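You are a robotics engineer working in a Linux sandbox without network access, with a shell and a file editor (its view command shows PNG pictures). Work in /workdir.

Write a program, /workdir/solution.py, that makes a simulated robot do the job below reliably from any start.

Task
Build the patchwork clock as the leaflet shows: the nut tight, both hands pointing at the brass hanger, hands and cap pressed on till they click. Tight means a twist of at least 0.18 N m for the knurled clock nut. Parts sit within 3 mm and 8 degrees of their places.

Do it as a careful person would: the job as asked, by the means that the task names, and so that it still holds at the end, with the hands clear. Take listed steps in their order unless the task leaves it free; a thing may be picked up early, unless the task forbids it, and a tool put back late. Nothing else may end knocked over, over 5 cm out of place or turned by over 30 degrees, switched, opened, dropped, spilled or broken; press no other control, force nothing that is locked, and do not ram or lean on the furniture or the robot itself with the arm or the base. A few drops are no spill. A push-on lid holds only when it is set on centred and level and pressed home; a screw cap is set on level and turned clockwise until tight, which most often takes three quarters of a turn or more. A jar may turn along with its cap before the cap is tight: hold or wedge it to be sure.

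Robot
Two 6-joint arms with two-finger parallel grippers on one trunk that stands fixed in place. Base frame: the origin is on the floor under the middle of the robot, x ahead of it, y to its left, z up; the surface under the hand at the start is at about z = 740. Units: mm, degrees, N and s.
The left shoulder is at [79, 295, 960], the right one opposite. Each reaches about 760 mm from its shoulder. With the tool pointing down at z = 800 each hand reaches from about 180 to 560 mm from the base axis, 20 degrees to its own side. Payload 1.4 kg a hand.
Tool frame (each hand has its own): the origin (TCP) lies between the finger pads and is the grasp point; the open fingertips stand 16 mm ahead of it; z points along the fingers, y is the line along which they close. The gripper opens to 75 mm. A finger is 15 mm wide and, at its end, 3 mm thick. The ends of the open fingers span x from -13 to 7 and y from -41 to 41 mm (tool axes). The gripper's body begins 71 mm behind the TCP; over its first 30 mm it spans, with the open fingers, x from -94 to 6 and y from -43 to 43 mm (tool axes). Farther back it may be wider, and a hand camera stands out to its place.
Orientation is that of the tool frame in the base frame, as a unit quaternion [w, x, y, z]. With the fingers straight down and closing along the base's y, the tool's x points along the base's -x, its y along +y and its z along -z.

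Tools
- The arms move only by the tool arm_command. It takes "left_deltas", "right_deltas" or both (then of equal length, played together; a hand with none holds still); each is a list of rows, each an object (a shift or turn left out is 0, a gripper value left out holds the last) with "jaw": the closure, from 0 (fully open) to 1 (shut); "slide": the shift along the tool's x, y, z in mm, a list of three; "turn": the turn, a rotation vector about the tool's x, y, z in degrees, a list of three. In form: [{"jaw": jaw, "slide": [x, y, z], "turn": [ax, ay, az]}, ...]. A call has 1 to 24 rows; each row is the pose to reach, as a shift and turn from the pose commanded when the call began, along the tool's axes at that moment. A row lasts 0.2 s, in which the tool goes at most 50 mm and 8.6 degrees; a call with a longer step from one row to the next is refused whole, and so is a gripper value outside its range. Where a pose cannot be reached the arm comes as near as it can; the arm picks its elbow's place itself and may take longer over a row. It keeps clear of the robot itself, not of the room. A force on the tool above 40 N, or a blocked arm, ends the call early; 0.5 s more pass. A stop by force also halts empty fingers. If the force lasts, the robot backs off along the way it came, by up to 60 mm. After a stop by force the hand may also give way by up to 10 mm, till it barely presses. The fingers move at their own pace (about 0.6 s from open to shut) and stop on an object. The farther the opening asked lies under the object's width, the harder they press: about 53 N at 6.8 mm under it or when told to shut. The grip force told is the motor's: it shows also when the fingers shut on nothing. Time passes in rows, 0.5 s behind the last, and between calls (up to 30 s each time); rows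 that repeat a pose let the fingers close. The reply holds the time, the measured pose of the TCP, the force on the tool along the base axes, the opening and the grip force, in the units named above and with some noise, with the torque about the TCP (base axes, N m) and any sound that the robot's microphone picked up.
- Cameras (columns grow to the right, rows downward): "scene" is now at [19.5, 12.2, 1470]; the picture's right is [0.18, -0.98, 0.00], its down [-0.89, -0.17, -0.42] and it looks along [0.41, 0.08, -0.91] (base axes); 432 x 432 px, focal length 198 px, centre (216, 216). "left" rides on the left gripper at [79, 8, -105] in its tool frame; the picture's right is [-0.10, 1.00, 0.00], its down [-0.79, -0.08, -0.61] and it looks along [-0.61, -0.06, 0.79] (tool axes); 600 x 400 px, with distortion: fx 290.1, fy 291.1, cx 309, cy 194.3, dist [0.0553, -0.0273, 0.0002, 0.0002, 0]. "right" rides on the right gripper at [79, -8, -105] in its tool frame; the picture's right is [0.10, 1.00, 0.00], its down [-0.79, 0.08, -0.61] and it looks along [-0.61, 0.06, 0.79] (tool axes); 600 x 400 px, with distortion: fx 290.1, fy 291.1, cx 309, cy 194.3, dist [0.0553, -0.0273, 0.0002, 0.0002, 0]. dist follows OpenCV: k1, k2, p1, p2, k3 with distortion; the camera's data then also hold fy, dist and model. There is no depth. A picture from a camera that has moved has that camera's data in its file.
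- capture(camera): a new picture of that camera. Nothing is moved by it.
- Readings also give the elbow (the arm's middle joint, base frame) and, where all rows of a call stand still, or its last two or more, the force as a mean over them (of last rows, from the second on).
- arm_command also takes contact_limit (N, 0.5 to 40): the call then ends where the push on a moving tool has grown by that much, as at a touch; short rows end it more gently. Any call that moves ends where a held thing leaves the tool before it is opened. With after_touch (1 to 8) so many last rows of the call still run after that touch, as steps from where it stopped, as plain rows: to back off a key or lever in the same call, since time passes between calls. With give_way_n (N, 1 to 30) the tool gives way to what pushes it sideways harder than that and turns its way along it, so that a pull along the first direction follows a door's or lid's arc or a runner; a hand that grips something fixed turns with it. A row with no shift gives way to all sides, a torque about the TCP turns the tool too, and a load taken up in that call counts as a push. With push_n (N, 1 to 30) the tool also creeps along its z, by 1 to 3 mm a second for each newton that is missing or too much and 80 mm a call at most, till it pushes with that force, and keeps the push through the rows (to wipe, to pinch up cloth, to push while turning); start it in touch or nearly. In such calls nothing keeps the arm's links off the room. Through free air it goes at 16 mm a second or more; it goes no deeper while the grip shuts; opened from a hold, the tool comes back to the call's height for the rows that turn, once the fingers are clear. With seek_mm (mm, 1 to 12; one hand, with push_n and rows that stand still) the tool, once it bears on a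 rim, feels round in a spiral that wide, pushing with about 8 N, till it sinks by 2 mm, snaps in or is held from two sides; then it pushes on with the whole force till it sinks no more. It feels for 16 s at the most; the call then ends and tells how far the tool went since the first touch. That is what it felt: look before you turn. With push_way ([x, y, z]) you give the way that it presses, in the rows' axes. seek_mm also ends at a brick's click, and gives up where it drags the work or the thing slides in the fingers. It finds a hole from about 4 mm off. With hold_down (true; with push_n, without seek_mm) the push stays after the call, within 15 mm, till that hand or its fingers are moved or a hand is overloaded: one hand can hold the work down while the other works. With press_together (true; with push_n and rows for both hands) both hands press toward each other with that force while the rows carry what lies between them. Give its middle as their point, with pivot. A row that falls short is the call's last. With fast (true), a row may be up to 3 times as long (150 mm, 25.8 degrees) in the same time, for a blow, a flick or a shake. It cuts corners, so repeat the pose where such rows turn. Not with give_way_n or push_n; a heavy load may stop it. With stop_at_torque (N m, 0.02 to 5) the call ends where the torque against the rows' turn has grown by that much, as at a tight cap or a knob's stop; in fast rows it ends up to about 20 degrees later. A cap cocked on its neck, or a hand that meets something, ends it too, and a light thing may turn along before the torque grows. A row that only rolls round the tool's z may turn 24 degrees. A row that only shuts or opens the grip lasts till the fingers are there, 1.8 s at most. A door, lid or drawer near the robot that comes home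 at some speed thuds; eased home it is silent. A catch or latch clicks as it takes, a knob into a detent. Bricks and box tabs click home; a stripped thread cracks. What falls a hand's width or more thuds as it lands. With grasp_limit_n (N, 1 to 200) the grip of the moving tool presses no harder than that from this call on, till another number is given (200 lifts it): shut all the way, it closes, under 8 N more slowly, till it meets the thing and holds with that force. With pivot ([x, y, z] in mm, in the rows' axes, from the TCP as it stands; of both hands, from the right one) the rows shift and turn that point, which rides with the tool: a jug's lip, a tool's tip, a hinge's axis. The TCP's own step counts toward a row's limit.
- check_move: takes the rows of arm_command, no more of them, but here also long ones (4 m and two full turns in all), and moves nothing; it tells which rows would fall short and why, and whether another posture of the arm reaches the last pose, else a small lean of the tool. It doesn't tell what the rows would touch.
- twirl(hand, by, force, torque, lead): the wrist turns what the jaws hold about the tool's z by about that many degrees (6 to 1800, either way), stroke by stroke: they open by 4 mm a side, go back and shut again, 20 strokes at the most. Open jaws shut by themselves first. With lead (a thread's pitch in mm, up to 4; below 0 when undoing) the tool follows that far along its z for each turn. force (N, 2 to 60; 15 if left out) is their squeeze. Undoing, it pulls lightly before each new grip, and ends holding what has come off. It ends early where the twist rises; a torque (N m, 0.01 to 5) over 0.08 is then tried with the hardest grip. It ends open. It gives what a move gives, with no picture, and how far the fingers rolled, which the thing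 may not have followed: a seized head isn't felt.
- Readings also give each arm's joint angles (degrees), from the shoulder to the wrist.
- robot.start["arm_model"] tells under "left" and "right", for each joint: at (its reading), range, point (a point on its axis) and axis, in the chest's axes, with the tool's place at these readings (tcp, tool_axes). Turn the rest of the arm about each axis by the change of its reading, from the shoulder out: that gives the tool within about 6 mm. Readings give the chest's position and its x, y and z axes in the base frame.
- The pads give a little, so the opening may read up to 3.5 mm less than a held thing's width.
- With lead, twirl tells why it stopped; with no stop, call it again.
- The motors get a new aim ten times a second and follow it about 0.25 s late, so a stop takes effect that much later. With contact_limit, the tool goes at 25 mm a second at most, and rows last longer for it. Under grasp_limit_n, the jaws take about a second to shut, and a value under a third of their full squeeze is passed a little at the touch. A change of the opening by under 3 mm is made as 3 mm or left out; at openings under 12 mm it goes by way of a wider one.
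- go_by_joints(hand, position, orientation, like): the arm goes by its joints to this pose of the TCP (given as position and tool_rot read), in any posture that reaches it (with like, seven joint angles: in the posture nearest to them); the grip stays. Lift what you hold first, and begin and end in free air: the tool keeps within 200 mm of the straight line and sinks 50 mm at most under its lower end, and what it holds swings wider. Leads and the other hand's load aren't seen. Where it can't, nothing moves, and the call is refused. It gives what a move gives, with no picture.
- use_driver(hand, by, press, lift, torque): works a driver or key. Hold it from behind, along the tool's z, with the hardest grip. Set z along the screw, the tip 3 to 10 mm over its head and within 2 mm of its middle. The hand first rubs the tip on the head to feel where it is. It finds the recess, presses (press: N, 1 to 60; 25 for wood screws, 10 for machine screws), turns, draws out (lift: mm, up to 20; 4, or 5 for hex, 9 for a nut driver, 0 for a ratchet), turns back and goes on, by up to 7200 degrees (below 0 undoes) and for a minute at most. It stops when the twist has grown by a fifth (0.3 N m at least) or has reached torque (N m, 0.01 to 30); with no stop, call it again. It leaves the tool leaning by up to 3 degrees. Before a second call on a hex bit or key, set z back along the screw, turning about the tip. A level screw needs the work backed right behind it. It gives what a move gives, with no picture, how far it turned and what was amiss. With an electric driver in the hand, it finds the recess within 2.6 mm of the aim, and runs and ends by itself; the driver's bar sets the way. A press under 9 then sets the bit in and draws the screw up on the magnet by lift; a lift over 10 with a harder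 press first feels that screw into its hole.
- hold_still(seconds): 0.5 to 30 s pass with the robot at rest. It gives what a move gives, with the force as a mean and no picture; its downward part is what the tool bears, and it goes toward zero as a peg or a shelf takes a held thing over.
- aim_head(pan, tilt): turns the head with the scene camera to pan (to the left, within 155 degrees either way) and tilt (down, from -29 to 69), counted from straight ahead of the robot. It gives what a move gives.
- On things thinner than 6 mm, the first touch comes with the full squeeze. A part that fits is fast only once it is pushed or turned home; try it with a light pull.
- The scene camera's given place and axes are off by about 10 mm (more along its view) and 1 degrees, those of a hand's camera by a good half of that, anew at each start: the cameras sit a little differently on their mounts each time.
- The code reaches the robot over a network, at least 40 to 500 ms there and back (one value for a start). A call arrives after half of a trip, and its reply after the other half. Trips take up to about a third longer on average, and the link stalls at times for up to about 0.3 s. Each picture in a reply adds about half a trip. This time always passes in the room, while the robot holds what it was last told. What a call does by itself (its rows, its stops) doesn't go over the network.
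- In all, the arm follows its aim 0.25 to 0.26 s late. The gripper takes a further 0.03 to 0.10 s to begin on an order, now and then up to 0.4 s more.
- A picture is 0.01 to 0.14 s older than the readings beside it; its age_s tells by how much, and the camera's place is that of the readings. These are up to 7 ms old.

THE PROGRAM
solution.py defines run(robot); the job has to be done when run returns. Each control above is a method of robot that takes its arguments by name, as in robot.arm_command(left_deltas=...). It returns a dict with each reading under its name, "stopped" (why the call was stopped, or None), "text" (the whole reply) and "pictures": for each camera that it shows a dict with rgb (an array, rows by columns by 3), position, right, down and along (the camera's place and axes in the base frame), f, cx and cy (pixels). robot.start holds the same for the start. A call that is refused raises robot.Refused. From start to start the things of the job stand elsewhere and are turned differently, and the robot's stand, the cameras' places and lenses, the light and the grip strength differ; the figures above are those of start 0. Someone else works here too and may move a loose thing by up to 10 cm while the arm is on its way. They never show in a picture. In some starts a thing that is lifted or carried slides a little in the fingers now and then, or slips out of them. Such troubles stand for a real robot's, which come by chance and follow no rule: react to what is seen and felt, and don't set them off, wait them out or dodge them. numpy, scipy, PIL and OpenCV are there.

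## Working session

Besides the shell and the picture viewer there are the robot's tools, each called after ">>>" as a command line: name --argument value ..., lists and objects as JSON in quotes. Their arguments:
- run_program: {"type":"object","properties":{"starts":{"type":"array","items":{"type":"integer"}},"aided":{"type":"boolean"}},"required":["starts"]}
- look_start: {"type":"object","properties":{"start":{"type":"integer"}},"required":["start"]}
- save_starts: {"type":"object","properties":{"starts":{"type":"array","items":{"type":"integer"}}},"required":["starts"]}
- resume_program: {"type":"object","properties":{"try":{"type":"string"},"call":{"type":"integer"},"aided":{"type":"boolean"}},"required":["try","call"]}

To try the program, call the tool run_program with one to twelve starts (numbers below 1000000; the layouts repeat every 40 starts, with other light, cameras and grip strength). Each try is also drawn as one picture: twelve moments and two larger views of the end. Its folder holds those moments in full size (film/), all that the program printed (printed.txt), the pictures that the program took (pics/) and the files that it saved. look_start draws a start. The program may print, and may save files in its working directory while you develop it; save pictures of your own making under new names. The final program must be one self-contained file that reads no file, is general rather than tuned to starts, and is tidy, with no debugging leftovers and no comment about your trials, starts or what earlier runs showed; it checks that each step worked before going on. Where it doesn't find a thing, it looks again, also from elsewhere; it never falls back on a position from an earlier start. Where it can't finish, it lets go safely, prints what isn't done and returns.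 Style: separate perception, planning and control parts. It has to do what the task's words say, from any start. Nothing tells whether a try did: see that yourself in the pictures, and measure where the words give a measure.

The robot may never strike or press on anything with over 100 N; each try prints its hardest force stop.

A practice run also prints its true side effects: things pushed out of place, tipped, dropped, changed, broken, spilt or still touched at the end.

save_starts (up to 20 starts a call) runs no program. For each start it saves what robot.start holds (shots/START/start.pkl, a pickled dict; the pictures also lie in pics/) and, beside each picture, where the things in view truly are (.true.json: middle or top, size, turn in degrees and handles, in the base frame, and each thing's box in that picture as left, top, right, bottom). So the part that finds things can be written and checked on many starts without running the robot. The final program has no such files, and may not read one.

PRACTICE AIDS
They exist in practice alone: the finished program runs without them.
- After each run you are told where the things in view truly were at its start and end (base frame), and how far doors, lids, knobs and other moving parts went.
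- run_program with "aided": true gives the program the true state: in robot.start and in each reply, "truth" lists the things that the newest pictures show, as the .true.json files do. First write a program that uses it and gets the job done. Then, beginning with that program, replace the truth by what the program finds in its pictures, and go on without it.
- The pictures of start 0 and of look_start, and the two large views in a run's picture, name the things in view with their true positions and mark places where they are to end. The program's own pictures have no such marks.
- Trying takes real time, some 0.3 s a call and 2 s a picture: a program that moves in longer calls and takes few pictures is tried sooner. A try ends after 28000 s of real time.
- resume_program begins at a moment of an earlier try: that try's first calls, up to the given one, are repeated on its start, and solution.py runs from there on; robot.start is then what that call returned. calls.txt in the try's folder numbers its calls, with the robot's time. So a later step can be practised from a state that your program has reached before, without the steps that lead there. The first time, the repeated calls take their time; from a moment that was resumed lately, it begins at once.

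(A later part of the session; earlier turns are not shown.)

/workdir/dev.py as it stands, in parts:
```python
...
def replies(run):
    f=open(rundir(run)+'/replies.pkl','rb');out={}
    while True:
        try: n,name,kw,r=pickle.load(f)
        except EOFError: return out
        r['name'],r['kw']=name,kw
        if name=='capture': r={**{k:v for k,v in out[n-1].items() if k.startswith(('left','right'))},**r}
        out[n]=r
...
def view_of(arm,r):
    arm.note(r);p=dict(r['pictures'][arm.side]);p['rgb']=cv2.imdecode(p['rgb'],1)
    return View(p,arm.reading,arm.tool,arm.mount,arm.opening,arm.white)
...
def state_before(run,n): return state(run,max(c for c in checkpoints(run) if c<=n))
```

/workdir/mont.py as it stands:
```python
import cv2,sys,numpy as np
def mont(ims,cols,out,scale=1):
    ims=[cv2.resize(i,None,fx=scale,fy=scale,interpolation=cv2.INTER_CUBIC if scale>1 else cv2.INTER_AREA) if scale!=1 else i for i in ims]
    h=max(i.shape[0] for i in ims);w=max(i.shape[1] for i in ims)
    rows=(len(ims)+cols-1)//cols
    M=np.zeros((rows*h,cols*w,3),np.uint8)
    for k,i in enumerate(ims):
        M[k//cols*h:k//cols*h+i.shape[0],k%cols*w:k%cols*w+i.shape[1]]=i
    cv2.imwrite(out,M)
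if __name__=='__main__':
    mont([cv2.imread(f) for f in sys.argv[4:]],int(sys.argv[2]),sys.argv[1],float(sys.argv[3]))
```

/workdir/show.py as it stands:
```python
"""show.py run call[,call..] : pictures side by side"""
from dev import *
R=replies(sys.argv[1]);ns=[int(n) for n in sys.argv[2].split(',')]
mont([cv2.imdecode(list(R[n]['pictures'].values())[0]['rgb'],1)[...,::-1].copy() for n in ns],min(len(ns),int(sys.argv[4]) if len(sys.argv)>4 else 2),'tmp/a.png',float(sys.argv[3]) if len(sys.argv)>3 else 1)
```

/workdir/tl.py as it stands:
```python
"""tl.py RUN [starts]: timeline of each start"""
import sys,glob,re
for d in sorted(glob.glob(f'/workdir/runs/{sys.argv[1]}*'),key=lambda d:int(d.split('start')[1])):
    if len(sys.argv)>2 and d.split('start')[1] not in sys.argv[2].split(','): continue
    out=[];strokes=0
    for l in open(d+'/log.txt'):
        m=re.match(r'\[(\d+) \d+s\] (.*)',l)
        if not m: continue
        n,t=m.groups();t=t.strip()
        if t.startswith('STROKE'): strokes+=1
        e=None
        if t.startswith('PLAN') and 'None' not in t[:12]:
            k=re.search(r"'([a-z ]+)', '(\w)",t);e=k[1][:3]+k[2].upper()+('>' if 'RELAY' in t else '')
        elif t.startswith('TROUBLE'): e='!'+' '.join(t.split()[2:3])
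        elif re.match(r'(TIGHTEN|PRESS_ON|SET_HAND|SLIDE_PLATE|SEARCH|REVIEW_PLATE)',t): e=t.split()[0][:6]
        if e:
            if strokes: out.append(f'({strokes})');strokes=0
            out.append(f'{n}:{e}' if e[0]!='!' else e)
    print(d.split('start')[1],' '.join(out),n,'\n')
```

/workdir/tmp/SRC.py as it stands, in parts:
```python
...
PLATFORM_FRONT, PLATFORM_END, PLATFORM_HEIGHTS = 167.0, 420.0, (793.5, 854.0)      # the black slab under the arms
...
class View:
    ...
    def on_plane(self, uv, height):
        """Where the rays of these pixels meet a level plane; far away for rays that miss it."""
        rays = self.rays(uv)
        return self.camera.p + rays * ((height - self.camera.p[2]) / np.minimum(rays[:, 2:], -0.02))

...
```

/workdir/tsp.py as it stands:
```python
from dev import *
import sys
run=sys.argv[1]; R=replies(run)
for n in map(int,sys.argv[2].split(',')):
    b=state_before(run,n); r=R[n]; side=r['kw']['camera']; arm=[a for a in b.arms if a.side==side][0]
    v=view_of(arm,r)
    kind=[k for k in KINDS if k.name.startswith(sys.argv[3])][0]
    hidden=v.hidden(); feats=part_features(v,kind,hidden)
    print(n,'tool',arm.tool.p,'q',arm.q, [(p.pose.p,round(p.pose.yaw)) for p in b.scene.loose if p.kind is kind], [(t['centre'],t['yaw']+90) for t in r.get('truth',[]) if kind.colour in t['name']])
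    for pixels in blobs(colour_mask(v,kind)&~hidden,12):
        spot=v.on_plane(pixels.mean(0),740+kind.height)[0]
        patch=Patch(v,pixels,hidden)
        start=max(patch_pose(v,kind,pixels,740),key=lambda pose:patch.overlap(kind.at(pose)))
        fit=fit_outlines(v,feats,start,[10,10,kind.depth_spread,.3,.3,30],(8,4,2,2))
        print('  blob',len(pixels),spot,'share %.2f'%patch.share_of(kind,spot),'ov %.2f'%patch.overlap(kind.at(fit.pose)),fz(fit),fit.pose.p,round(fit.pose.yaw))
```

```bash
cd /workdir && sed -n 330,640p src/c_perception.py; python tsp.py 037_start2 816,825,848 hour; python show.py 037_start2 816,825,848,820
```

```text
        shift, turn = np.unravel_index(votes.argmax(), votes.shape)
        fit = fit_plate(view, Pose(middles[shift], turns[turn]), [20, 20, 20, 5, 5, 5], built, (), (8, 5, 3, 2))
        if fit.agreement > 0.55 and fit.visible > 0.3 and (best is None or fit.points > best.points):
            best = fit
    return best


def hanger_votes(view, plate):
    """For each of the twelve hours of a plate's pose, how much brass shows beyond the rim."""
    points = np.array([[x, y, -2] for x in (104, 109, 114, 119) for y in (-7, 7)])
    uv = view.project(plate(np.array([points @ seat.R.T for seat in PETAL_SEATS])))
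    seen = view.inside(uv) & ~view.covered(view.hidden([plate(PLATE_DISC)]), uv)
    return ((2 * sample(view.likeness("brass"), uv) - 1) * seen).mean(1)


def nearest_hour(plate, yaw):
    """A plate's pose, turned by whole hours to point as nearly as it can in a given direction."""
    return plate @ level_pose([0, 0, 0], 30 * round(wrap(yaw - plate.yaw) / 30))


def plate_in_views(views, expected, built):
    """The plate near its expected pose, turned as the hanger shows or else as expected; None if it is not there."""
    fits = [(view, fit) for view in views for fit in [find_plate(view, expected.p, 130, built)] if fit]
    if not fits:
        return None
    plate = nearest_hour(max(fits, key=lambda sighting: sighting[1].points)[1].pose, expected.yaw)
    votes = sum(hanger_votes(view, nearest_hour(fit.pose, plate.yaw)) for view, fit in fits) + 0.5 * np.eye(12)[0]
    return plate @ Pose(R=PETAL_SEATS[votes.argmax()].R)


def fit_fingers(views, nominal):
    """The camera's pose on the tool, from where the two fingers show in its pictures."""
    a, b = FINGER_EDGES[:-1], FINGER_EDGES[1:]
    counts = np.array([5, 5, 16, 4, 4, 8, 5, 8])
    points = np.vstack([np.linspace(p, q, 2 * n + 1)[1::2] for p, q, n in zip(a, b, counts)])
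    along = np.repeat(b - a, counts, axis=0)
    blacks = [view.likeness("black") for view in views]

    def outline(view, mount):
        to_camera = mount.inverse()
        uv, ahead = (np.vstack([view.lens(to_camera(f)) for f in finger_points(p, view.opening)])
                     for p in (points, points + 0.01 * along))
        tangent = (ahead - uv) / np.linalg.norm(ahead - uv, axis=1, keepdims=True)
        return uv, np.c_[tangent[:, 1], -tangent[:, 0]] * np.repeat([1, -1], len(points))[:, None]

    def contrast(mount):
        total = 0.0
        for view, black in zip(views, soft):
            uv, normals = outline(view, mount)
            total += (sample(black, (uv - 3 * normals)[None]) - sample(black, (uv + 3 * normals)[None])).sum()
        return total

    soft = [cv2.GaussianBlur(black, (0, 0), 2.5) for black in blacks]
    grid = np.arange(-15, 16, 3.0)
    mount = max((nominal.shifted([x, y, z]) for x in grid for y in grid for z in grid), key=contrast)
    spread = np.array([6, 6, 6, 0.5, 0.5, 0.5])
    for reach in (7, 3, 2):
        matches = []
        for view, black in zip(views, blacks):
            uv, normals = outline(view, mount)
            shift, clear = find_edges(view, black, uv, normals, reach)
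            matches.append((uv + normals * shift[:, None], normals * clear[:, None]))

        def misfit(x):
            trial = nominal.nudged(x[:6])
            errors = [((outline(view, trial)[0] - edges) * normals).sum(1) + x[6] * normals.any(1)
                      for view, (edges, normals) in zip(views, matches)]
            return np.r_[np.concatenate(errors), 0.5 * x[:6] / spread, x[6]]
        found = least_squares(misfit, np.r_[nominal.step_to(mount), 0], loss="cauchy", f_scale=reach / 5)
        mount = nominal.nudged(found.x[:6])
    return mount


def blobs(mask, least):
    """The pixels (column, row) of each connected patch of at least so many."""
    count, labels, stats, _ = cv2.connectedComponentsWithStats(mask.astype(np.uint8))
    for label in range(1, count):
        left, top, width, height, area = stats[label]
        if area >= least:
            yield np.argwhere(labels[top:top + height, left:left + width] == label)[:, ::-1] + [left, top]


def patch_pose(view, kind, pixels, height):
    """The level pose in which a part lying at this height best explains a patch of pixels."""
    spots = view.on_plane(pixels, height + (1.5 if kind.colour == "black" else kind.height / 2))[:, :2]
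    middle = spots.mean(0)
    if kind.is_round:
        return [level_pose([*middle, height], 0)]
    axis = np.linalg.eigh(np.cov((spots - middle).T))[1][:, 1]
    if kind.is_petal:
        return [level_pose([*(middle - 3.8 * rot_z(yaw)[:2, 0]), height], yaw)
                for yaw in bearing(axis) + np.array([0, 180, 30, 210, -30, 150])]
    poses = []
    for way in (axis, -axis):
        end = ((spots - middle) @ way).min()
        poses.append(level_pose([*(middle + way * (end + 10)), height], bearing(way)))
    return poses


class Patch:
    """Connected pixels of one colour, cut out of a picture together with their surroundings."""

    BORDER = 40

    def __init__(self, view, pixels, hidden):
        self.view, self.middle, self.area = view, pixels.mean(0), len(pixels)
        self.corner = np.maximum(pixels.min(0) - self.BORDER, 0)
        (left, top), (right, bottom) = self.corner, pixels.max(0) + self.BORDER
        self.open = ~hidden[top:bottom, left:right]
        self.mask = np.zeros_like(self.open)
        self.mask[pixels[:, 1] - top, pixels[:, 0] - left] = True

    def overlap(self, solids):
        """Intersection over union of the patch and the outline of some solids."""
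        model = fill_hulls([self.view.project(solid) - self.corner for solid in solids], self.mask.shape) > 0
        model &= self.open
        return np.count_nonzero(model & self.mask) / np.count_nonzero(model | self.mask)

    def share_of(self, kind, spot):
        """The patch's size over that of a part lying level at a spot."""
        return self.area / max(self.view.mask(kind.at(Pose(spot - UP * kind.height / 2))).sum(), 1)


def colour_mask(view, kind):
    mask = (view.likeness(kind.colour) > 0.5).astype(np.uint8)
    return (cv2.morphologyEx(mask, cv2.MORPH_CLOSE, np.ones((5, 5))) if kind.is_petal else mask) > 0


def find_parts(view, kind, height, wanted, behind=()):
    """Every fit of this kind of part lying level at the given height, at places that wanted(point) accepts."""
    hidden = view.hidden(behind)
    if kind is MEDALLION:
        candidates = (view.hsv[..., 2] < 0.75 * cv2.blur(view.hsv[..., 2], (15, 15))) & ~hidden
    else:
        candidates = colour_mask(view, kind) & ~hidden
    features_at = part_features(view, kind, hidden)
    fits = []
    for pixels in blobs(candidates, 4 if kind is MEDALLION else 12):
        spot = view.on_plane(pixels.mean(0), height + kind.height)[0]
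        if not wanted(spot):
            continue
        if kind is MEDALLION:
            start = level_pose(spot - UP * kind.height, 0)
            hole = view.mask([start(cylinder(kind.hole, kind.height, kind.height))]).sum()
            if not 0.25 * hole < len(pixels) < 2.0 * hole:
                continue
        else:
            patch = Patch(view, pixels, hidden)
            if not 0.3 < patch.share_of(kind, spot) < 2.5:
                continue
            start = max(patch_pose(view, kind, pixels, height), key=lambda pose: patch.overlap(kind.at(pose)))
        spread = [10, 10, kind.depth_spread, 0.3, 0.3, 0.1 if kind.is_round else 30]
        fit = fit_outlines(view, features_at, start, spread, (8, 4, 2, 2) if kind.is_petal else (5, 3, 2))
        if kind is not MEDALLION and patch.overlap(kind.at(fit.pose)) < 0.5:
            continue
        if fit.agreement > (0.7 if kind is MEDALLION else 0.45) and fit.visible > 0.45 and abs(fit.pose.p[2] - height) < 8:
            fits.append(fit)
    return fits


def crossing(patches):
    """The point nearest to the rays through some patches, and by how far it misses the farthest."""
    rays = [patch.view.rays(patch.middle)[0] for patch in patches]
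    across = np.array([np.eye(3) - np.outer(ray, ray) / (ray @ ray) for ray in rays])
    origins = np.array([patch.view.camera.p for patch in patches])
    point = np.linalg.solve(across.sum(0) + 1e-6 * np.eye(3), np.einsum("nij,nj->i", across, origins))
    return point, np.linalg.norm(np.einsum("nij,nj->ni", across, point - origins), axis=1).max()


def fit_patches(kind, patches, point):
    """The pose, at any tilt, in which a part near a point best explains its patches, and how well it does."""
    def score(pose):
        solids = kind.at(pose)
        sunk = max(TABLE_HEIGHT - 2 - min(solid[:, 2].min() for solid in solids), 0)
        return np.mean([patch.overlap(solids) for patch in patches]) - 0.01 * sunk - 0.0003 * pose.tilt

    def improved(pose):
        for size in (4.0, 2.0, 1.0, 0.5):
            steps = np.vstack([np.eye(6), -np.eye(6)]) * [size, size, size, 3 * size, 3 * size, 3 * size]
            for _ in range(10):
                trial = max([pose] + [pose.nudged(step) for step in steps], key=score)
                if trial is pose:
                    break
                pose = trial
        return pose

    tilts = [np.eye(3)] + [from_rotvec(tilt * rot_z(way)[:, 0]) for tilt in (20, 40, 60, 85) for way in range(0, 360, 45)]
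    turns = [tilt @ rot_z(yaw) for tilt in tilts for yaw in range(0, 360, 360 if kind.is_round else 20)]
    starts = sorted((Pose(point - R @ kind.middle, R) for R in turns), key=score)
    views = [patch.view for patch in patches]
    fits = [fit_in_views(views, kind, improved(start)) for start in starts[-8:]]
    return max((((agreement + score(pose)) / 2, pose) for agreement, pose in fits), key=lambda fit: fit[0])


def fit_in_views(views, kind, pose):
    """Refines a pose by the part's outlines in several pictures; also gives how well they agree with it."""
    camera_noise = np.diag(np.square([1.5, 1.5, 1.5, 1, 1, 1]))
    for spread in ([5, 5, 5, 12, 12, 12], [3, 3, 3, 6, 6, 6]):
        fits = [fit_part(view, kind, pose, spread, (), (6, 4, 2)) for view in views]
        fits = [fit for fit in fits if fit.visible > 0.5]
        weights = [fit.agreement ** 4 * np.linalg.inv(np.linalg.inv(fit.information + 1e-4 * np.eye(6)) + camera_noise)
                   for fit in fits]
        pull = sum((weight @ pose.step_to(fit.pose) for weight, fit in zip(weights, fits)), np.zeros(6))
        pose = pose.nudged(np.linalg.solve(sum(weights) + 0.002 * np.eye(6), pull))
    return sum(fit.agreement for fit in fits) / (len(fits) + 0.3), pose


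def shows_slot(view, kind, pose):
    """From 1 to -1: whether the picture shows the dark slot in the underside of a petal, where it should."""
    facing = pose.R[:, 2] @ (pose.p - view.camera.p) / np.linalg.norm(pose.p - view.camera.p)
    uv = view.project(pose([[[x, y, 0] for x in range(-3, 12, 2)] for y in np.arange(-8, 8.1, 1)]))
    if not kind.is_petal or facing < 0.3 or not view.inside(uv).all() or view.covered(view.hidden(), uv).any():
        return 0.0
    across = np.percentile(sample(view.hsv[..., 2], uv), 70, axis=1)
    return float(2 * ramp(1 - across[4:-4].min() / min(across[:4].max(), across[-4:].max()), 0.33, 0.2) - 1)


def right_side_up(views, kind, pose, likely_up):
    """A pose or its overturned twin: as a petal's slot tells, or else the one that is nearer to what is likely."""
    twin = kind.overturned(pose)
    votes = sum(shows_slot(view, kind, pose) - shows_slot(view, kind, twin) for view in views)
    return pose if votes + 0.5 * pose.R[:, 2] @ likely_up > 0 else twin


def find_strays(views, kind, known):
    """Poses, the likeliest first, of parts that lie anyhow, from pictures of one place taken from several sides.

    known: the solids of things that look alike but are accounted for.
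    """
    patches = []
    for view in views:
        hidden = view.hidden(known)
        patches.append([Patch(view, pixels, hidden) for pixels in blobs(colour_mask(view, kind) & ~hidden, 12)])
    found, tried = [], []
    for these, those in itertools.combinations(patches, 2):
        for pair in itertools.product(these, those):
            point, miss = crossing(pair)
            if (miss > 6 or not TABLE_HEIGHT - 8 < point[2] < FACE_HEIGHT + 60
                    or any(np.linalg.norm(point - other) < 12 for other in tried)
                    or not all(0.25 < patch.share_of(kind, point) < 2.2 for patch in pair)):
                continue
            tried.append(point)
            nearest = [min(some, key=lambda p: np.linalg.norm(p.view.project(point) - p.middle))
                       for some in patches if some]
            found.append(fit_patches(kind, [p for p in nearest if p in pair or crossing([*pair, p])[1] < 9], point))
    poses = []
    for score, pose in sorted(found, key=lambda f: -f[0]):
        if score > 0.55 and all(np.linalg.norm(pose(kind.middle) - other(kind.middle)) > 12 for other in poses):
            poses.append(pose)
    return poses


def gather_sightings(views, kinds, plate, behind):
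    """Kinds and poses of the parts that the pictures show on the table, the surest first."""
    groups = []
    for view in views:
        def wanted(point):
            return (np.linalg.norm(point - view.camera.p) < 620 and point[0] < 850 and abs(point[1]) < 720
                    and flat_distance(point, plate.p) > PLATE_RADIUS - 10)
        for kind in kinds:
            for fit in find_parts(view, kind, TABLE_HEIGHT, wanted, behind):
                weight = (fit.agreement * fit.visible) ** 2 * 300 / np.linalg.norm(fit.pose.p - view.camera.p)
                group = next((g for g in groups if g[0] is kind and flat_distance(g[1][0][1].p, fit.pose.p) < 18), None)
                if group is None:
                    groups.append((kind, [(weight, fit.pose)]))
                else:
                    group[1].append((weight, fit.pose))
    groups.sort(key=lambda group: -sum(weight for weight, _ in group[1]))
    best = [(kind, max(seen, key=lambda s: s[0])[1]) for kind, seen in groups]
    return [(kind, level_pose([*pose.p[:2], TABLE_HEIGHT], pose.yaw)) for kind, pose in best]


def calibrate(arms, sightings):
    """Each arm's kinematics and the plate's pose, from (arm, view, fit) sightings of the level plate.

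    Also gives the sightings that agree with these; the others date from before or after the plate was moved.
    """
    def terms_of(arm, view, fit):
        lever = np.eye(6)
        lever[:3, 3:] = np.radians(np.cross(np.eye(3), fit.pose.p - view.camera.p).T)
        arm_noise = np.diag(np.square([0.6, 0.6, 0.6, 0.12, 0.12, 0.12]))
        noise = np.linalg.inv(fit.information + 1e-3 * np.eye(6)) * 4 + lever @ arm_noise @ lever.T
        return arm, view.reading, view.tool.inverse() @ fit.pose, np.linalg.inv(np.linalg.cholesky(noise))

    def models(x):
        return [Kinematics(arm.side, Kinematics.USUAL_OFFSETS + Kinematics.OFFSET_SPREADS * deviations)
                for arm, deviations in zip(arms, x[3:].reshape(-1, 6))]

    def misses(x, terms):
        level, kin = level_pose([x[0], x[1], FACE_HEIGHT], x[2]), dict(zip(arms, models(x)))
        return [level.step_to(kin[arm].forward(reading + kin[arm].offsets) @ seen) for arm, reading, seen, _ in terms]

    def misfit(x):
        return np.concatenate([term[3] @ miss for term, miss in zip(terms, misses(x, terms))] + [x[3:]])

    x = np.zeros(3 + 6 * len(arms))
    while sightings:
        terms = [terms_of(*sighting) for sighting in sightings]
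        x[:3] = np.r_[np.median([fit.pose.p[:2] for _, _, fit in sightings], axis=0), sightings[0][2].pose.yaw]
        x = least_squares(misfit, x, loss="soft_l1", f_scale=2).x
        off = np.linalg.norm(np.array(misses(x, terms))[:, :2], axis=1)
        if off.max() < 7:
            break
        sightings = [sighting for sighting, miss in zip(sightings, off) if miss < max(7, 0.8 * off.max())]
    return models(x), level_pose([x[0], x[1], FACE_HEIGHT], x[2]), sightings
816 tool [ 203.45 -267.    800.35] q [-1.06 23.38 44.53 47.02  7.77 17.27] [(array([ 192.77, -264.89,  740.  ]), 92)] []
825 tool [ 201.62 -267.36  801.65] q [18.4  24.77 42.1  49.34 -2.23 -6.15] [(array([ 193.18, -267.97,  740.  ]), 93)] []
  blob 473 [ 197.51 -266.73  746.2 ] share 0.29 ov 0.84 ag 1.00 n 40 vis 0.30 [ 193.61 -269.59  740.  ] 92
848 tool [ 193.42 -268.47  801.13] q [ 8.93 23.58 44.26 48.31  2.58  5.44] [(array([ 192.66, -267.86,  740.  ]), 93)] []
```

View /workdir/tmp/a.png

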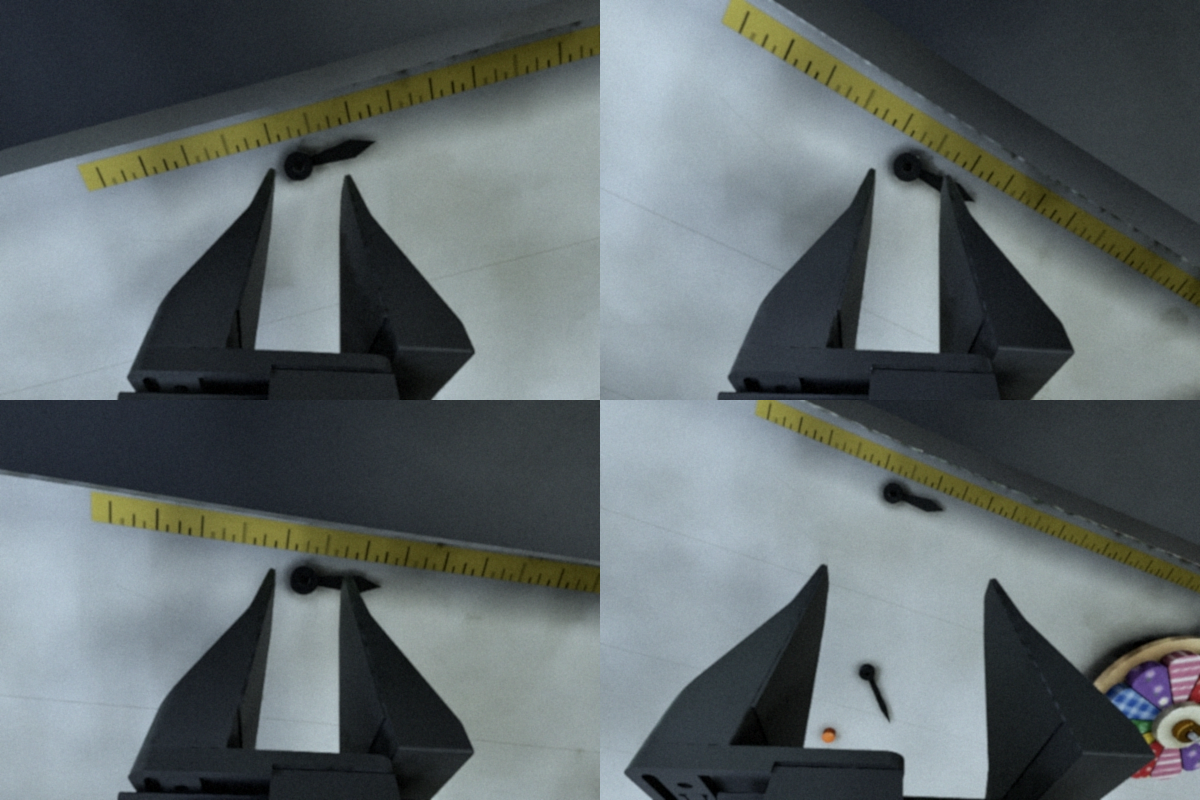

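```bash
cd /workdir && grep -n "PLATFORM\|KEEP_OUT" src/*.py | head -20; cat > tmask.py <<'E'
from dev import *
run=sys.argv[1]; R=replies(run); ims=[]
for n in map(int,sys.argv[2].split(',')):
    b=state_before(run,n); r=R[n]; side=r['kw']['camera']; arm=[a for a in b.arms if a.side==side][0]
    v=view_of(arm,r)
    pixels = np.stack(np.meshgrid(*(np.arange(0., size) for size in v.size)), -1)
    spots = [v.on_plane(pixels, min(height, v.camera.p[2])) for height in PLATFORM_HEIGHTS]
    beyond = np.min([np.maximum(s[:, 0] - PLATFORM_FRONT, abs(s[:, 1]) - PLATFORM_END) for s in spots], axis=0).reshape(400,600)
    im=v.raw[...,::-1].copy()
    im[v.platform]=im[v.platform]//2+np.uint8([0,0,100])
    for lv,col in((-10,(0,255,0)),(0,(255,255,0)),(18,(255,0,255))):
        cs,_=cv2.findContours((beyond<lv).astype(np.uint8),cv2.RETR_LIST,cv2.CHAIN_APPROX_NONE); cv2.drawContours(im,cs,-1,col,1)
    print(n,v.camera.p); ims.append(im)
cv2.imwrite('tmp/a.png',np.vstack([np.hstack(ims[i:i+2]) for i in range(0,len(ims),2)]))
E
python tmask.py 037_start2 816,825,848,820
```

```text
src/b_shapes.py:89:KEEP_OUT_MIDDLE, KEEP_OUT_HALF_SIZE = np.array([0, 0, 823.5]), np.array([157, 427, 30.5])
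src/b_shapes.py:90:PLATFORM_FRONT, PLATFORM_END, PLATFORM_HEIGHTS = 167.0, 420.0, (793.5, 854.0)      # the black slab under the arms
src/c_perception.py:59:        spots = [self.on_plane(pixels, min(height, self.camera.p[2])) for height in PLATFORM_HEIGHTS]
src/c_perception.py:60:        beyond = np.min([np.maximum(s[:, 0] - PLATFORM_FRONT, abs(s[:, 1]) - PLATFORM_END) for s in spots], axis=0)
src/d_planning.py:128:    beyond = abs(centres - KEEP_OUT_MIDDLE) - KEEP_OUT_HALF_SIZE
src/d_planning.py:231:        screened = max(PLATFORM_FRONT + 15 - np.interp(PLATFORM_HEIGHTS, [nearest[2], eye[2]], [nearest[0], eye[0]]).min(), 0)
816 [ 172.18 -265.2   920.91]
825 [ 179.05 -288.53  922.3 ]
848 [ 164.27 -278.82  921.79]
820 [ 196.39 -264.49 1023.51]
```

View /workdir/tmp/a.png

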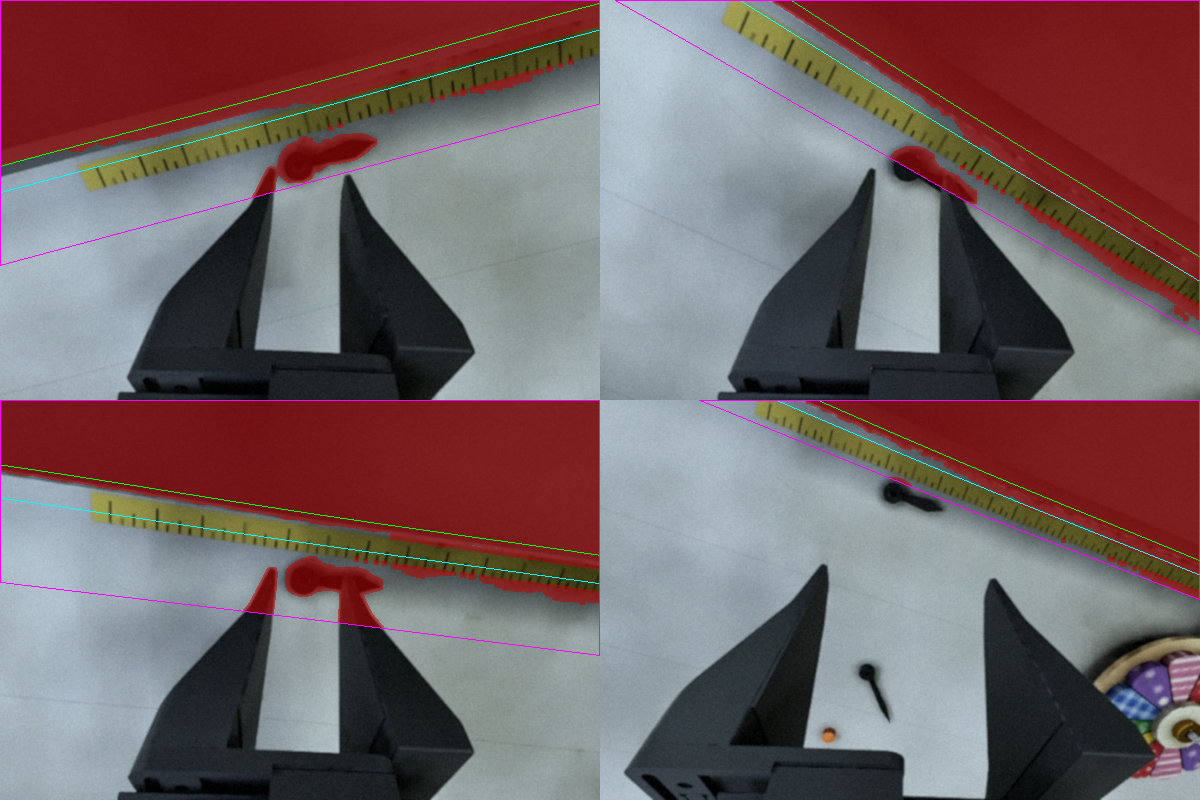

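```bash
cd /workdir && cat ed.py; python tl.py 037 1 3 4 7 8 9 10 11 12 | fold -w 250; 
```

```text
def sub(f,a,b,cnt=1):
    s=open(f).read();assert a in s,(f,a);open(f,'w').write(s.replace(a,b,cnt))
def between(f,a,b,new):
    s=open(f).read();i=s.index(a);j=s.index(b,i) if b else len(s);open(f,'w').write(s[:i]+new+s[j:])
A,B,C,D,E,F=['/workdir/src/'+n for n in ('a_geometry.py','b_shapes.py','c_perception.py','d_planning.py','e_control.py','f_task.py')]
1 76:redL (1) 104:redR 131:yelR (2) 165:yelL> !sight_part 171:yelL (3) 203:greR 229:greR> 250:greR (1) 275:bluL (1) 306:bluR (3) 344:purR (4) 379:purL> 402:purL (1) 429:pinL (2) 459:pinR> 483:pinR (1) 515:REVIEW 522:SLIDE_ 532:REVIEW 540:medL (3) 584
:nutL 625:TIGHTE !grip_on_shaft 758:REVIEW 764:TIGHTE !twist 815:houR 852:minR (1) 905:PRESS_ 924:capR 987 
```

```bash
cd /workdir && for s in 3 4 7 8 9 10 11 12; do python tl.py 037 $s | fold -w 250; done; W=200 ./lg 037_start3 "TIGHT|GRIP|TWIST|step|poised|TROUBLE|squeeze|SNUG" 600 1000 | head -150
```

```text
3 75:SLIDE_ 94:REVIEW 100:redL (2) 133:redR> 157:redL (2) 194:yelL (2) 225:yelR> 249:yelL (2) 282:greR> 309:greL (1) 338:greL 367:bluR> 392:bluL (3) 428:bluL (1) 455:purL (2) 482:purL (3) 515:pinL> 536:pinL (2) 572:pinR> !sight_part 577:SEARCH 584:pi
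nR> 605:pinL (2) 642:REVIEW 650:SLIDE_ 665:REVIEW 672:medL (1) 711:nutL (1) 756:TIGHTE !poise 892:REVIEW 898:TIGHTE !twist !twist 943:houL (2) 989:minR> 1016:minL (7) 1075:capR> 1098:capL 1150 

4 76:redL (1) 110:redL> 130:redL 155:yelL (2) 190:yelR (2) 225:greL (2) 259:greR> 283:greR (8) 337:bluR> 359:bluL 393:bluL> 417:bluL (2) 450:purL (2) 480:purL> 505:purL (1) 534:pinL (2) 566:pinR (2) 603:REVIEW 613:medL 647:nutL 687:TIGHTE !poise 845:
REVIEW 852:TIGHTE !twist 867:houR> 890:houL (1) 929:minR> 951:minL 992:capR> 1030:capL 1079 

7 75:redL 100:redL> 119:redL 141:yelR (2) 173:yelL> 196:yelR (1) 226:greR (1) 253:greL> 279:greR (2) 312:bluL (1) 343:bluL> 364:bluL (2) 396:purR !poise 419:REVIEW 429:SEARCH 438:purR> 458:purL (1) 493:purL> !sight_part 496:purL> !measure !travel 517
:REVIEW 524:SEARCH 531:purL> !poise 550:REVIEW 557:SEARCH 565:purL> !poise 584:REVIEW 591:SEARCH 599:purL> 625:SEARCH 631:purL !sight_part 633:purL> 656:purL (1) 683:pinR !sight_part 689:SEARCH 696:pinR (3) 731:pinL> 755:pinL (3) 794:REVIEW 801:medL 
840:nutL 876:TIGHTE !poise 980:REVIEW 987:TIGHTE !twist 1037:houR> 1060:houL 1102:minR> 1130:minL (2) 1174:capR> 1205:capL 1268 

8 78:SLIDE_ 101:REVIEW 109:redR 136:redL (2) 174:yelL (3) 210:yelR (1) 239:greL (1) 269:greL> 295:greL (3) 328:bluL (2) 360:bluL> 384:bluR (1) 419:purR (3) 451:purL !measure 477:REVIEW 485:SEARCH 492:purL> 513:purL 535:pinR (10) 604:pinL> 631:pinL (2
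) 672:REVIEW 680:SLIDE_ 694:REVIEW 701:medL (1) 742:nutL (2) 793:TIGHTE !poise 910:REVIEW 917:TIGHTE !twist 960:houR> 985:houL 1031:minR> 1064:minL (3) 1115:capR> 1141:capL 1204 

9 76:redR 102:redR (1) 134:yelR (2) 167:yelL> 193:yelR (2) 225:greL (2) 258:greR> 281:greR (4) 319:bluL (1) 351:bluR> 375:bluR (3) 410:purL (4) 450:purR 477:pinR (1) 509:pinL 512:pinL> 534:pinL (2) 571:REVIEW 577:SEARCH 585:REVIEW 591:SEARCH 627:pinL
> !sight_part !carry 637:REVIEW 646:SEARCH 658:REVIEW 669:SLIDE_ 684:REVIEW 694:medL 738:nutL !sight_part 741:nutL 779:TIGHTE !twist 914:houR (1) 962:SET_HA 978:PRESS_ 1005:minR (4) 1050:capR> 1072:capR !sight_part 1074:capR !poise 1094:REVIEW 1103:S
EARCH 1112:capR 1172 

10 74:redR 75:redL> 99:redL (1) 128:redR> 153:redR (1) 180:yelL !sight_part 185:yelL (7) 235:yelL> 256:yelL (2) 285:greR (3) 324:greR> 343:greR (3) 380:bluL (1) 413:bluR 441:purL (5) 483:purR> 507:purR (1) 538:pinR (2) 572:pinL> 596:pinL (2) 638:REVI
EW 647:SLIDE_ 662:REVIEW 669:medL 713:nutL (1) 758:TIGHTE !poise 886:REVIEW 892:TIGHTE !twist 948:houR> 973:houR (2) 1021:minR (1) 1059:capR 1101 

11 77:redR (1) 104:redL> 129:redR (5) 170:yelR !sight_part 173:yelL (2) 208:yelR (2) 244:greL> 269:greR 298:greR> 321:greR (8) 376:bluL (1) 408:bluR> !measure 434:REVIEW 444:SEARCH 450:bluL> 471:bluL (2) 500:purL (1) 526:purL> 548:purL (5) 589:pinL (
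2) 621:pinL (1) 652:REVIEW 659:medL (1) 701:nutL 742:TIGHTE !poise 864:REVIEW 871:TIGHTE !twist 921:houR> 957:houL (2) 1000:minR> 1029:minL 1066:capR> 1094:capL 1147 

12 76:redR> 102:redL 131:redL> 151:redL 174:yelL (1) 205:yelR> 230:yelL (2) 265:greL (1) 293:greL> 313:greL (2) 343:bluL (3) 376:bluL> !poise 396:REVIEW 404:SEARCH 412:bluL> !pick 428:REVIEW 436:SEARCH 443:bluL> 472:bluL (3) 506:purL (1) 534:purL 535
:purL> 557:purL (3) 590:pinL !sight_part 593:SEARCH 599:pinL (1) 626:pinR> 652:pinL (20) !fit_petal 770:REVIEW 777:SEARCH 786:pinL !sight_part 792:SEARCH 803:pinR> !poise 823:REVIEW 832:SEARCH 840:pinL> 861:pinL !sight_part 863:SEARCH 870:pinL (5) 91
1:REVIEW 918:SLIDE_ 931:REVIEW 938:medL (2) 979:nutL> !pick 1011:REVIEW 1019:SEARCH 1027:nutL> 1051:nutL 1087:TIGHTE !poise 1209:REVIEW 1216:TIGHTE !twist !twist 1267:houR> 1295:houL (4) 1350:minR> 1376:minL (14) 1467:capL 1531 

[609 1253s] in step left
[616 1267s] step J2+ want 1.19 got 1.16 (bias -0.19 lag 0.07 others 0.14
[617 1269s] step J1- want -0.22 got -0.09 (bias 0.04 lag 0.10 J4+ want -0.74 got -0.71 (bias -0.01 lag 0.02 others 0.04
[617 1269s] poised in 2 [0.67 0.03] gap 0.5
[618 1272s] squeeze 58.1
[642 1314s] in step right
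[655 1347s] step J2+ want 0.50 got 0.34 (bias -0.11 lag 0.11 others 0.13
[656 1349s] step J2+ want 0.16 got 0.46 (bias -0.17 lag 0.05 others 0.08
[657 1351s] step J2- want -0.30 got -0.27 (bias -0.17 lag 0.05 others 0.03
[658 1353s] step J1- want 0.38 got 0.22 (bias 0.01 lag 0.07 others 0.09
[658 1353s] poised in 4 [0.92 0.8 ] gap -0.5
[659 1356s] squeeze 8.8
[659 1356s] GRIP [ 0.85 -0.49 0. ] yaw -88.5 [([468.0, 144.0, 777.0], -179.0, 0, ([494.0, 558.0, 744.0], -77.0, 0]
[679 1402s] step J2+ want 0.49 got 0.39 (bias -0.12 lag 0.07 others 0.08
[680 1404s] step J4- want -1.15 got -0.92 (bias -0.03 lag 0.07 others 0.07
[681 1406s] step J4- want -0.21 got 0.08 (bias -0.09 lag 0.13 others 0.01
[682 1408s] step J4- want -0.28 got 0.01 (bias -0.15 lag 0.19 others 0.10
[683 1410s] step J1+ want -0.17 got -0.17 (bias 0.02 lag 0.07 J4- want -0.30 got -0.41 (bias -0.13 lag 0.16 others 0.06
[683 1410s] poised in 5 [0.01 0.62] gap 3.7
[686 1415s] squeeze 53.8
[718 1475s] step J2+ want 0.44 got 0.30 (bias -0.19 lag 0.10 others 0.10
[719 1477s] step J1+ want 0.21 got 0.22 (bias -0.02 lag 0.06 J4+ want -0.83 got -0.69 (bias -0.11 lag 0.14 others 0.07
[719 1477s] poised in 2 [0.27 0.31] gap 4.0
[722 1481s] step J2- want -0.35 got -0.07 (bias -0.25 lag 0.16 others 0.09
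[723 1483s] step J2- want -0.24 got -0.44 (bias -0.20 lag 0.11 others 0.06
[724 1486s] step J1+ want -0.21 got -0.22 (bias -0.02 lag 0.06 others 0.03
[725 1488s] step J4+ want 0.18 got -0.02 (bias -0.07 lag 0.18 others 0.07
[726 1490s] step J4+ want 0.27 got 0.54 (bias -0.12 lag 0.12 others 0.03
[727 1492s] step J4+ want -0.24 got -0.10 (bias -0.15 lag 0.09 others 0.03
[727 1492s] poised in 6 [0.34 0.57] gap 4.4
[730 1496s] squeeze 23.3
[751 1537s] TWIST -40 8 J6 defl 0.24 T [0.16 0.03 0.09] F [ 4.83 -3.87 4.86] w 22.4 at [ 0.33 0.94 22.79]
[756 1544s] TIGHTEN
[761 1556s] step J2+ want 0.33 got 0.14 (bias -0.15 lag 0.15 others 0.10
[762 1558s] step J2+ want 0.17 got 0.27 (bias -0.17 lag 0.13 others 0.04
[762 1558s] poised in 2 [1.95 0.44] gap -0.8
[763 1559s] squeeze 23.4
[763 1559s] GRIP [-0.12 -0.35 22.3 ] yaw -87.7 [([435.0, 160.0, 777.0], -178.0, 0, ([435.0, 175.0, 793.0], -122.0, 0]
[766 1571s] TWIST -180 14.0 J6 defl 0.60 T [0.02 0.22 0.1 ] F [ 5.6 -1.6 11.21] w 22.6 at [ 0.44 -1.53 20.05]
[772 1583s] step J1- want 0.55 got 0.49 (bias 0.01 lag 0.05 others 0.09
[772 1583s] poised in 1 [0.16 1.06] gap -0.1
[773 1584s] squeeze 22.7
[773 1584s] GRIP [ 0.13 0.37 22.29] yaw -87.3 [([436.0, 160.0, 777.0], -178.0, 0, ([435.0, 175.0, 792.0], 51.0, 0]
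[776 1594s] TWIST -180 14.0 J6 defl 0.29 T [0.11 0.43 0.06] F [ 5.76 -2.13 11.38] w 22.7 at [ 4.85 -2.03 20.05]
[781 1604s] poised in 0 [0.49 1.11] gap 0.7
[782 1606s] squeeze 22.7
[782 1606s] GRIP [ 0.21 0.58 22.28] yaw -87.4 [([437.0, 160.0, 777.0], -178.0, 0, ([436.0, 175.0, 792.0], -130.0, 0]
[785 1616s] TWIST -180 14.0 J6 defl 0.21 T [0.06 0.46 0.06] F [ 6.54 -2.03 11.3 ] w 22.7 at [ 3.65 -1.2 19.64]
[791 1628s] step J2+ want 0.22 got 0.18 (bias -0.16 lag 0.14 others 0.12
[791 1628s] poised in 1 [1.87 0.87] gap 0.4
[792 1630s] squeeze 22.7
[792 1630s] GRIP [ 0.23 0.63 22.27] yaw -87.5 [([437.0, 160.0, 777.0], -178.0, 0, ([437.0, 175.0, 791.0], 50.0, 0]
[795 1640s] TWIST -180 14.0 J6 defl 0.42 T [0.03 0.41 0.08] F [ 6.27 -2.93 10.91] w 22.7 at [ 2.7 -1.62 20. ]
[800 1649s] poised in 0 [0.77 0. ] gap -0.2
[801 1651s] squeeze 22.7
[801 1651s] GRIP [-0.04 -0.09 22.3 ] yaw -87.3 [([437.0, 160.0, 777.0], -178.0, 0, ([437.0, 175.0, 791.0], -130.0, 0]
[804 1662s] TWIST -180 14.0 J6 defl 0.58 T [0.03 0.36 0.1 ] F [ 6.27 -2.73 10.79] w 22.8 at [ 1.39 -1.74 19.71]
[810 1674s] step J1- want 0.43 got 0.42 (bias 0.01 lag 0.05 others 0.34
[810 1674s] poised in 1 [0.21 0.29] gap 0.8
[811 1676s] squeeze 22.7
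[811 1676s] GRIP [-0.06 -0.17 22.31] yaw -87.3 [([437.0, 160.0, 777.0], -178.0, 0, ([437.0, 175.0, 791.0], 50.0, 0]
[814 1685s] TWIST -180 14.0 J6 defl 0.12 T [0. 0.28 0.06] F [ 5.61 -3.08 10.76] w 22.8 at [ 3.09 -1.93 19.88]
[820 1698s] step J1- want 0.56 got 0.58 (bias 0.01 lag 0.05 others 0.30
[820 1698s] poised in 1 [0.85 0.25] gap 0.5
[821 1700s] squeeze 22.8
[821 1700s] GRIP [-0.03 -0.09 22.31] yaw -87.6 [([437.0, 160.0, 777.0], -178.0, 0, ([437.0, 175.0, 790.0], -130.0, 0]
[824 1710s] TWIST -180 14.0 J6 defl 0.52 T [0.09 0.4 0.11] F [ 6.07 -3.22 10.8 ] w 22.9 at [ 2.75 -1.81 20.02]
[830 1722s] step J1- want 0.54 got 0.52 (bias 0.01 lag 0.05 others 0.04
[831 1724s] step J2+ want 0.18 got 0.05 (bias -0.13 lag 0.17 others 0.05
[831 1724s] poised in 2 [0.11 1.23] gap 1.0
[832 1726s] squeeze 22.9
[832 1726s] GRIP [-0.3 -0.87 22.4 ] yaw -87.6 [([437.0, 160.0, 777.0], -178.0, 0, ([437.0, 175.0, 790.0], 50.0, 0]
[835 1735s] TWIST -180 14.0 J6 defl 0.16 T [0.15 0.48 0.09] F [ 5.99 -3.99 10.12] w 23.0 at [ 3.05 -2.34 19.63]
[841 1748s] step J2+ want 0.17 got -0.01 (bias -0.10 lag 0.20 others 0.12
[842 1750s] step J1- want 0.92 got 0.89 (bias 0.02 lag 0.04 J4- want -1.18 got -0.41 (bias -0.11 lag 0.15 others 0.39
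[843 1752s] step J2+ want 0.23 got 0.05 (bias -0.06 lag 0.24 others 0.15
[844 1754s] step J2+ want 0.18 got 0.01 (bias -0.03 lag 0.27 others 0.08
[845 1756s] step J2+ want 0.18 got 0.00 (bias 0.01 lag 0.31 others 0.01
[846 1758s] step J2+ want 0.18 got 0.02 (bias 0.04 lag 0.34 others 0.05
[847 1760s] step J4- want -0.84 got -0.25 (bias -0.17 lag 0.21 others 0.04
[848 1762s] step J4- want -0.56 got 0.01 (bias -0.23 lag 0.27 others 0.01
[849 1764s] step J4- want -0.57 got -0.10 (bias -0.29 lag 0.33 others 0.05
[849 1764s] poised in 9 [1.42 2.23] gap 1.5
[850 1766s] squeeze 22.9
[850 1766s] GRIP [-0.36 -1.04 22.46] yaw -87.6 [([437.0, 160.0, 777.0], -178.0, 0, ([437.0, 175.0, 789.0], -130.0, 0]
[853 1775s] TWIST -180 14.0 J6 defl -0.13 T [0.2 0.42 0.08] F [ 5.41 -3.66 10.81] w 23.0 at [ 2.57 -2.25 20.05]
[859 1788s] step J2+ want 0.20 got -0.02 (bias 0.09 lag 0.35 others 0.11
[860 1790s] step J2+ want 0.23 got 0.07 (bias 0.12 lag 0.35 others 0.13
[861 1792s] step J2+ want 0.23 got 0.09 (bias 0.15 lag 0.35 others 0.11
[862 1794s] step J2+ want 0.21 got -0.01 (bias 0.19 lag 0.35 others 0.05
[863 1796s] step J2+ want 0.21 got 0.02 (bias 0.23 lag 0.35 others 0.06
[864 1798s] step J2+ want 0.22 got 0.02 (bias 0.27 lag 0.35 others 0.05
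[865 1800s] step J2+ want 0.21 got 0.01 (bias 0.31 lag 0.35 others 0.05
[866 1803s] step J2+ want 0.22 got 0.00 (bias 0.36 lag 0.35 others 0.02
[867 1805s] step J1- want 1.21 got 1.33 (bias -0.00 lag 0.06 J4- want -1.16 got -0.44 (bias -0.35 lag 0.35 others 0.49
[868 1806s] step J4- want -0.72 got 0.00 (bias -0.41 lag 0.35 others 0.12
[868 1806s] poised in 10 [0.08 3.37] gap 2.3
[869 1808s] squeeze 23.0
[869 1808s] GRIP [-0.49 -1.4 22.57] yaw -87.5 [([437.0, 160.0, 777.0], -178.0, 0, ([436.0, 175.0, 789.0], 51.0, 0]
[872 1817s] TWIST -180 14.0 J6 defl -0.17 T [0.12 0.35 0.04] F [ 5.29 -3.59 11.98] w 23.0 at [ 2.75 -2.74 19.59]
[878 1830s] step J2+ want 0.22 got 0.12 (bias 0.37 lag 0.35 others 0.12
[879 1832s] step J1- want 1.55 got 1.69 (bias -0.03 lag 0.09 J4- want -1.71 got -0.51 (bias -0.47 lag 0.35 others 0.30
[880 1834s] step J2+ want 0.18 got 0.07 (bias 0.40 lag 0.35 others 0.23
[881 1836s] step J2+ want 0.18 got -0.07 (bias 0.45 lag 0.35 others 0.08
[882 1838s] step J2+ want 0.20 got 0.05 (bias 0.48 lag 0.35 others 0.03
[883 1840s] step J2+ want 0.17 got 0.04 (bias 0.50 lag 0.35 others 0.09
[884 1842s] step J4- want -1.33 got -0.19 (bias -0.50 lag 0.35 others 0.03
[885 1844s] step J2+ want 0.22 got 0.04 (bias 0.50 lag 0.35 others 0.20
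[886 1846s] step J4- want -1.33 got -0.16 (bias -0.50 lag 0.35 others 0.06
[887 1848s] step J4- want -1.14 got -0.04 (bias -0.50 lag 0.35 others 0.04
[888 1850s] step J4- want -1.08 got -0.00 (bias -0.50 lag 0.35 others 0.01
[888 1850s] TROUBLE in poise something is in the way of the left hand
[892 1856s] in step right
[898 1869s] TIGHTEN
[903 1882s] poised in 0 [0.92 0.66] gap -0.9
[904 1884s] squeeze 22.7
[904 1884s] GRIP [-0.01 -0.03 22.3 ] yaw -87.7 [([437.0, 160.0, 777.0], -178.0, 0, ([436.0, 175.0, 789.0], -129.0, 0]
[907 1895s] TWIST -180 14.0 J6 defl 0.50 T [0.02 0.19 0.08] F [ 4.63 -2.17 12.25] w 22.6 at [ 2.51 -1.59 20.27]
[913 1907s] step J2- want -0.29 got -0.08 (bias 0.11 lag 0.35 others 0.08
[914 1909s] step J2- want -0.21 got -0.08 (bias 0.08 lag 0.35 others 0.14
[915 1911s] step J1- want 0.43 got 0.33 (bias -0.01 lag 0.04 others 0.03
[916 1913s] step J2- want -0.18 got -0.16 (bias 0.08 lag 0.35 others 0.03
[916 1913s] poised in 4 [0.52 1.63] gap -0.2
[917 1914s] squeeze 22.4
[917 1914s] GRIP [ 0.26 0.7 22.29] yaw -87.5 [([438.0, 159.0, 777.0], -178.0, 0, ([437.0, 174.0, 788.0], 50.0, 0]
[919 1923s] TROUBLE in twist the left arm stopped: stopped in row 22 (left hand: the torque grew by the amount asked; the commanded pose is now the measured one
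[920 1924s] in step left
[922 1927s] TWIST -7 14.0 J6 defl 1.63 T [0.16 0.09 0.21] F [ 5.64 -1.97 12.81] w 22.4 at [ 5.41 -0.52 20.67]
[923 1929s] TWIST -7 14.0 J6 defl 1.55 T [0.17 0.18 0.25] F [ 5.64 -2.42 12.7 ] w 22.4 at [ 5.48 -0.9 20.63]
[924 1931s] TWIST -7 14.0 J6 defl 1.80 T [ 0.09 -0.27 0.22] F [ 4.54 -1.78 12.52] w 22.4 at [ 5.45 -0.93 20.57]
[925 1932s] TWIST -7 14.0 J6 defl 1.80 T [0.11 0.17 0.25] F [ 5.9 -1.76 12.63] w 22.4 at [ 5.46 -1.35 20.57]
[926 1934s] TWIST -7 14.0 J6 defl 1.89 T [0.14 0.14 0.28] F [ 5.25 -1.93 12.29] w 22.4 at [ 5.47 -1.54 20.34]
[926 1934s] SNUG False 0.17
[932 1946s] step J2- want -0.20 got -0.07 (bias 0.05 lag 0.35 others 0.11
[933 1948s] step J4- want 0.65 got 0.39 (bias -0.27 lag 0.30 others 0.04
[933 1948s] poised in 2 [0.69 1.35] gap -0.8
[934 1949s] squeeze 24.0
[934 1949s] GRIP [ 0.12 0.33 22.3 ] yaw -87.7 [([439.0, 159.0, 777.0], -178.0, 0, ([438.0, 174.0, 788.0], -114.0, 0]
[936 1952s] TROUBLE in twist the left arm stopped: stopped in row 3 (left hand: the torque grew by the amount asked; the commanded pose is now the measured one
[937 1953s] in step left
[939 1956s] TWIST -7 14.0 J6 defl 2.38 T [-0.02 -0.36 0.41] F [-6.71 1.8 16.71] w 23.9 at [ 0.57 -0.41 20.33]
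[939 1956s] SNUG True 0.30
[949 1977s] step J2+ want 0.32 got 0.40 (bias -0.09 lag 0.33 others 0.09
[950 1979s] step J1- want 0.09 got 0.18 (bias 0.01 lag 0.06 J4+ want -0.45 got -0.36 (bias -0.25 lag 0.28 others 0.05
[951 1981s] step J1- want -0.08 got 0.04 (bias -0.01 lag 0.09 others 0.03
[952 1983s] step J1- want -0.11 got -0.05 (bias -0.02 lag 0.10 others 0.05
[952 1983s] poised in 4 [0.66 0.15] gap 2.5
[955 1987s] step J2- want -0.41 got -0.49 (bias -0.07 lag 0.32 others 0.05
[956 1989s] step J1- want -0.32 got -0.32 (bias -0.02 lag 0.10 J4+ want 0.74 got 0.63 (bias -0.23 lag 0.30 others 0.07
[956 1989s] poised in 2 [0.04 0.64] gap 4.0
```

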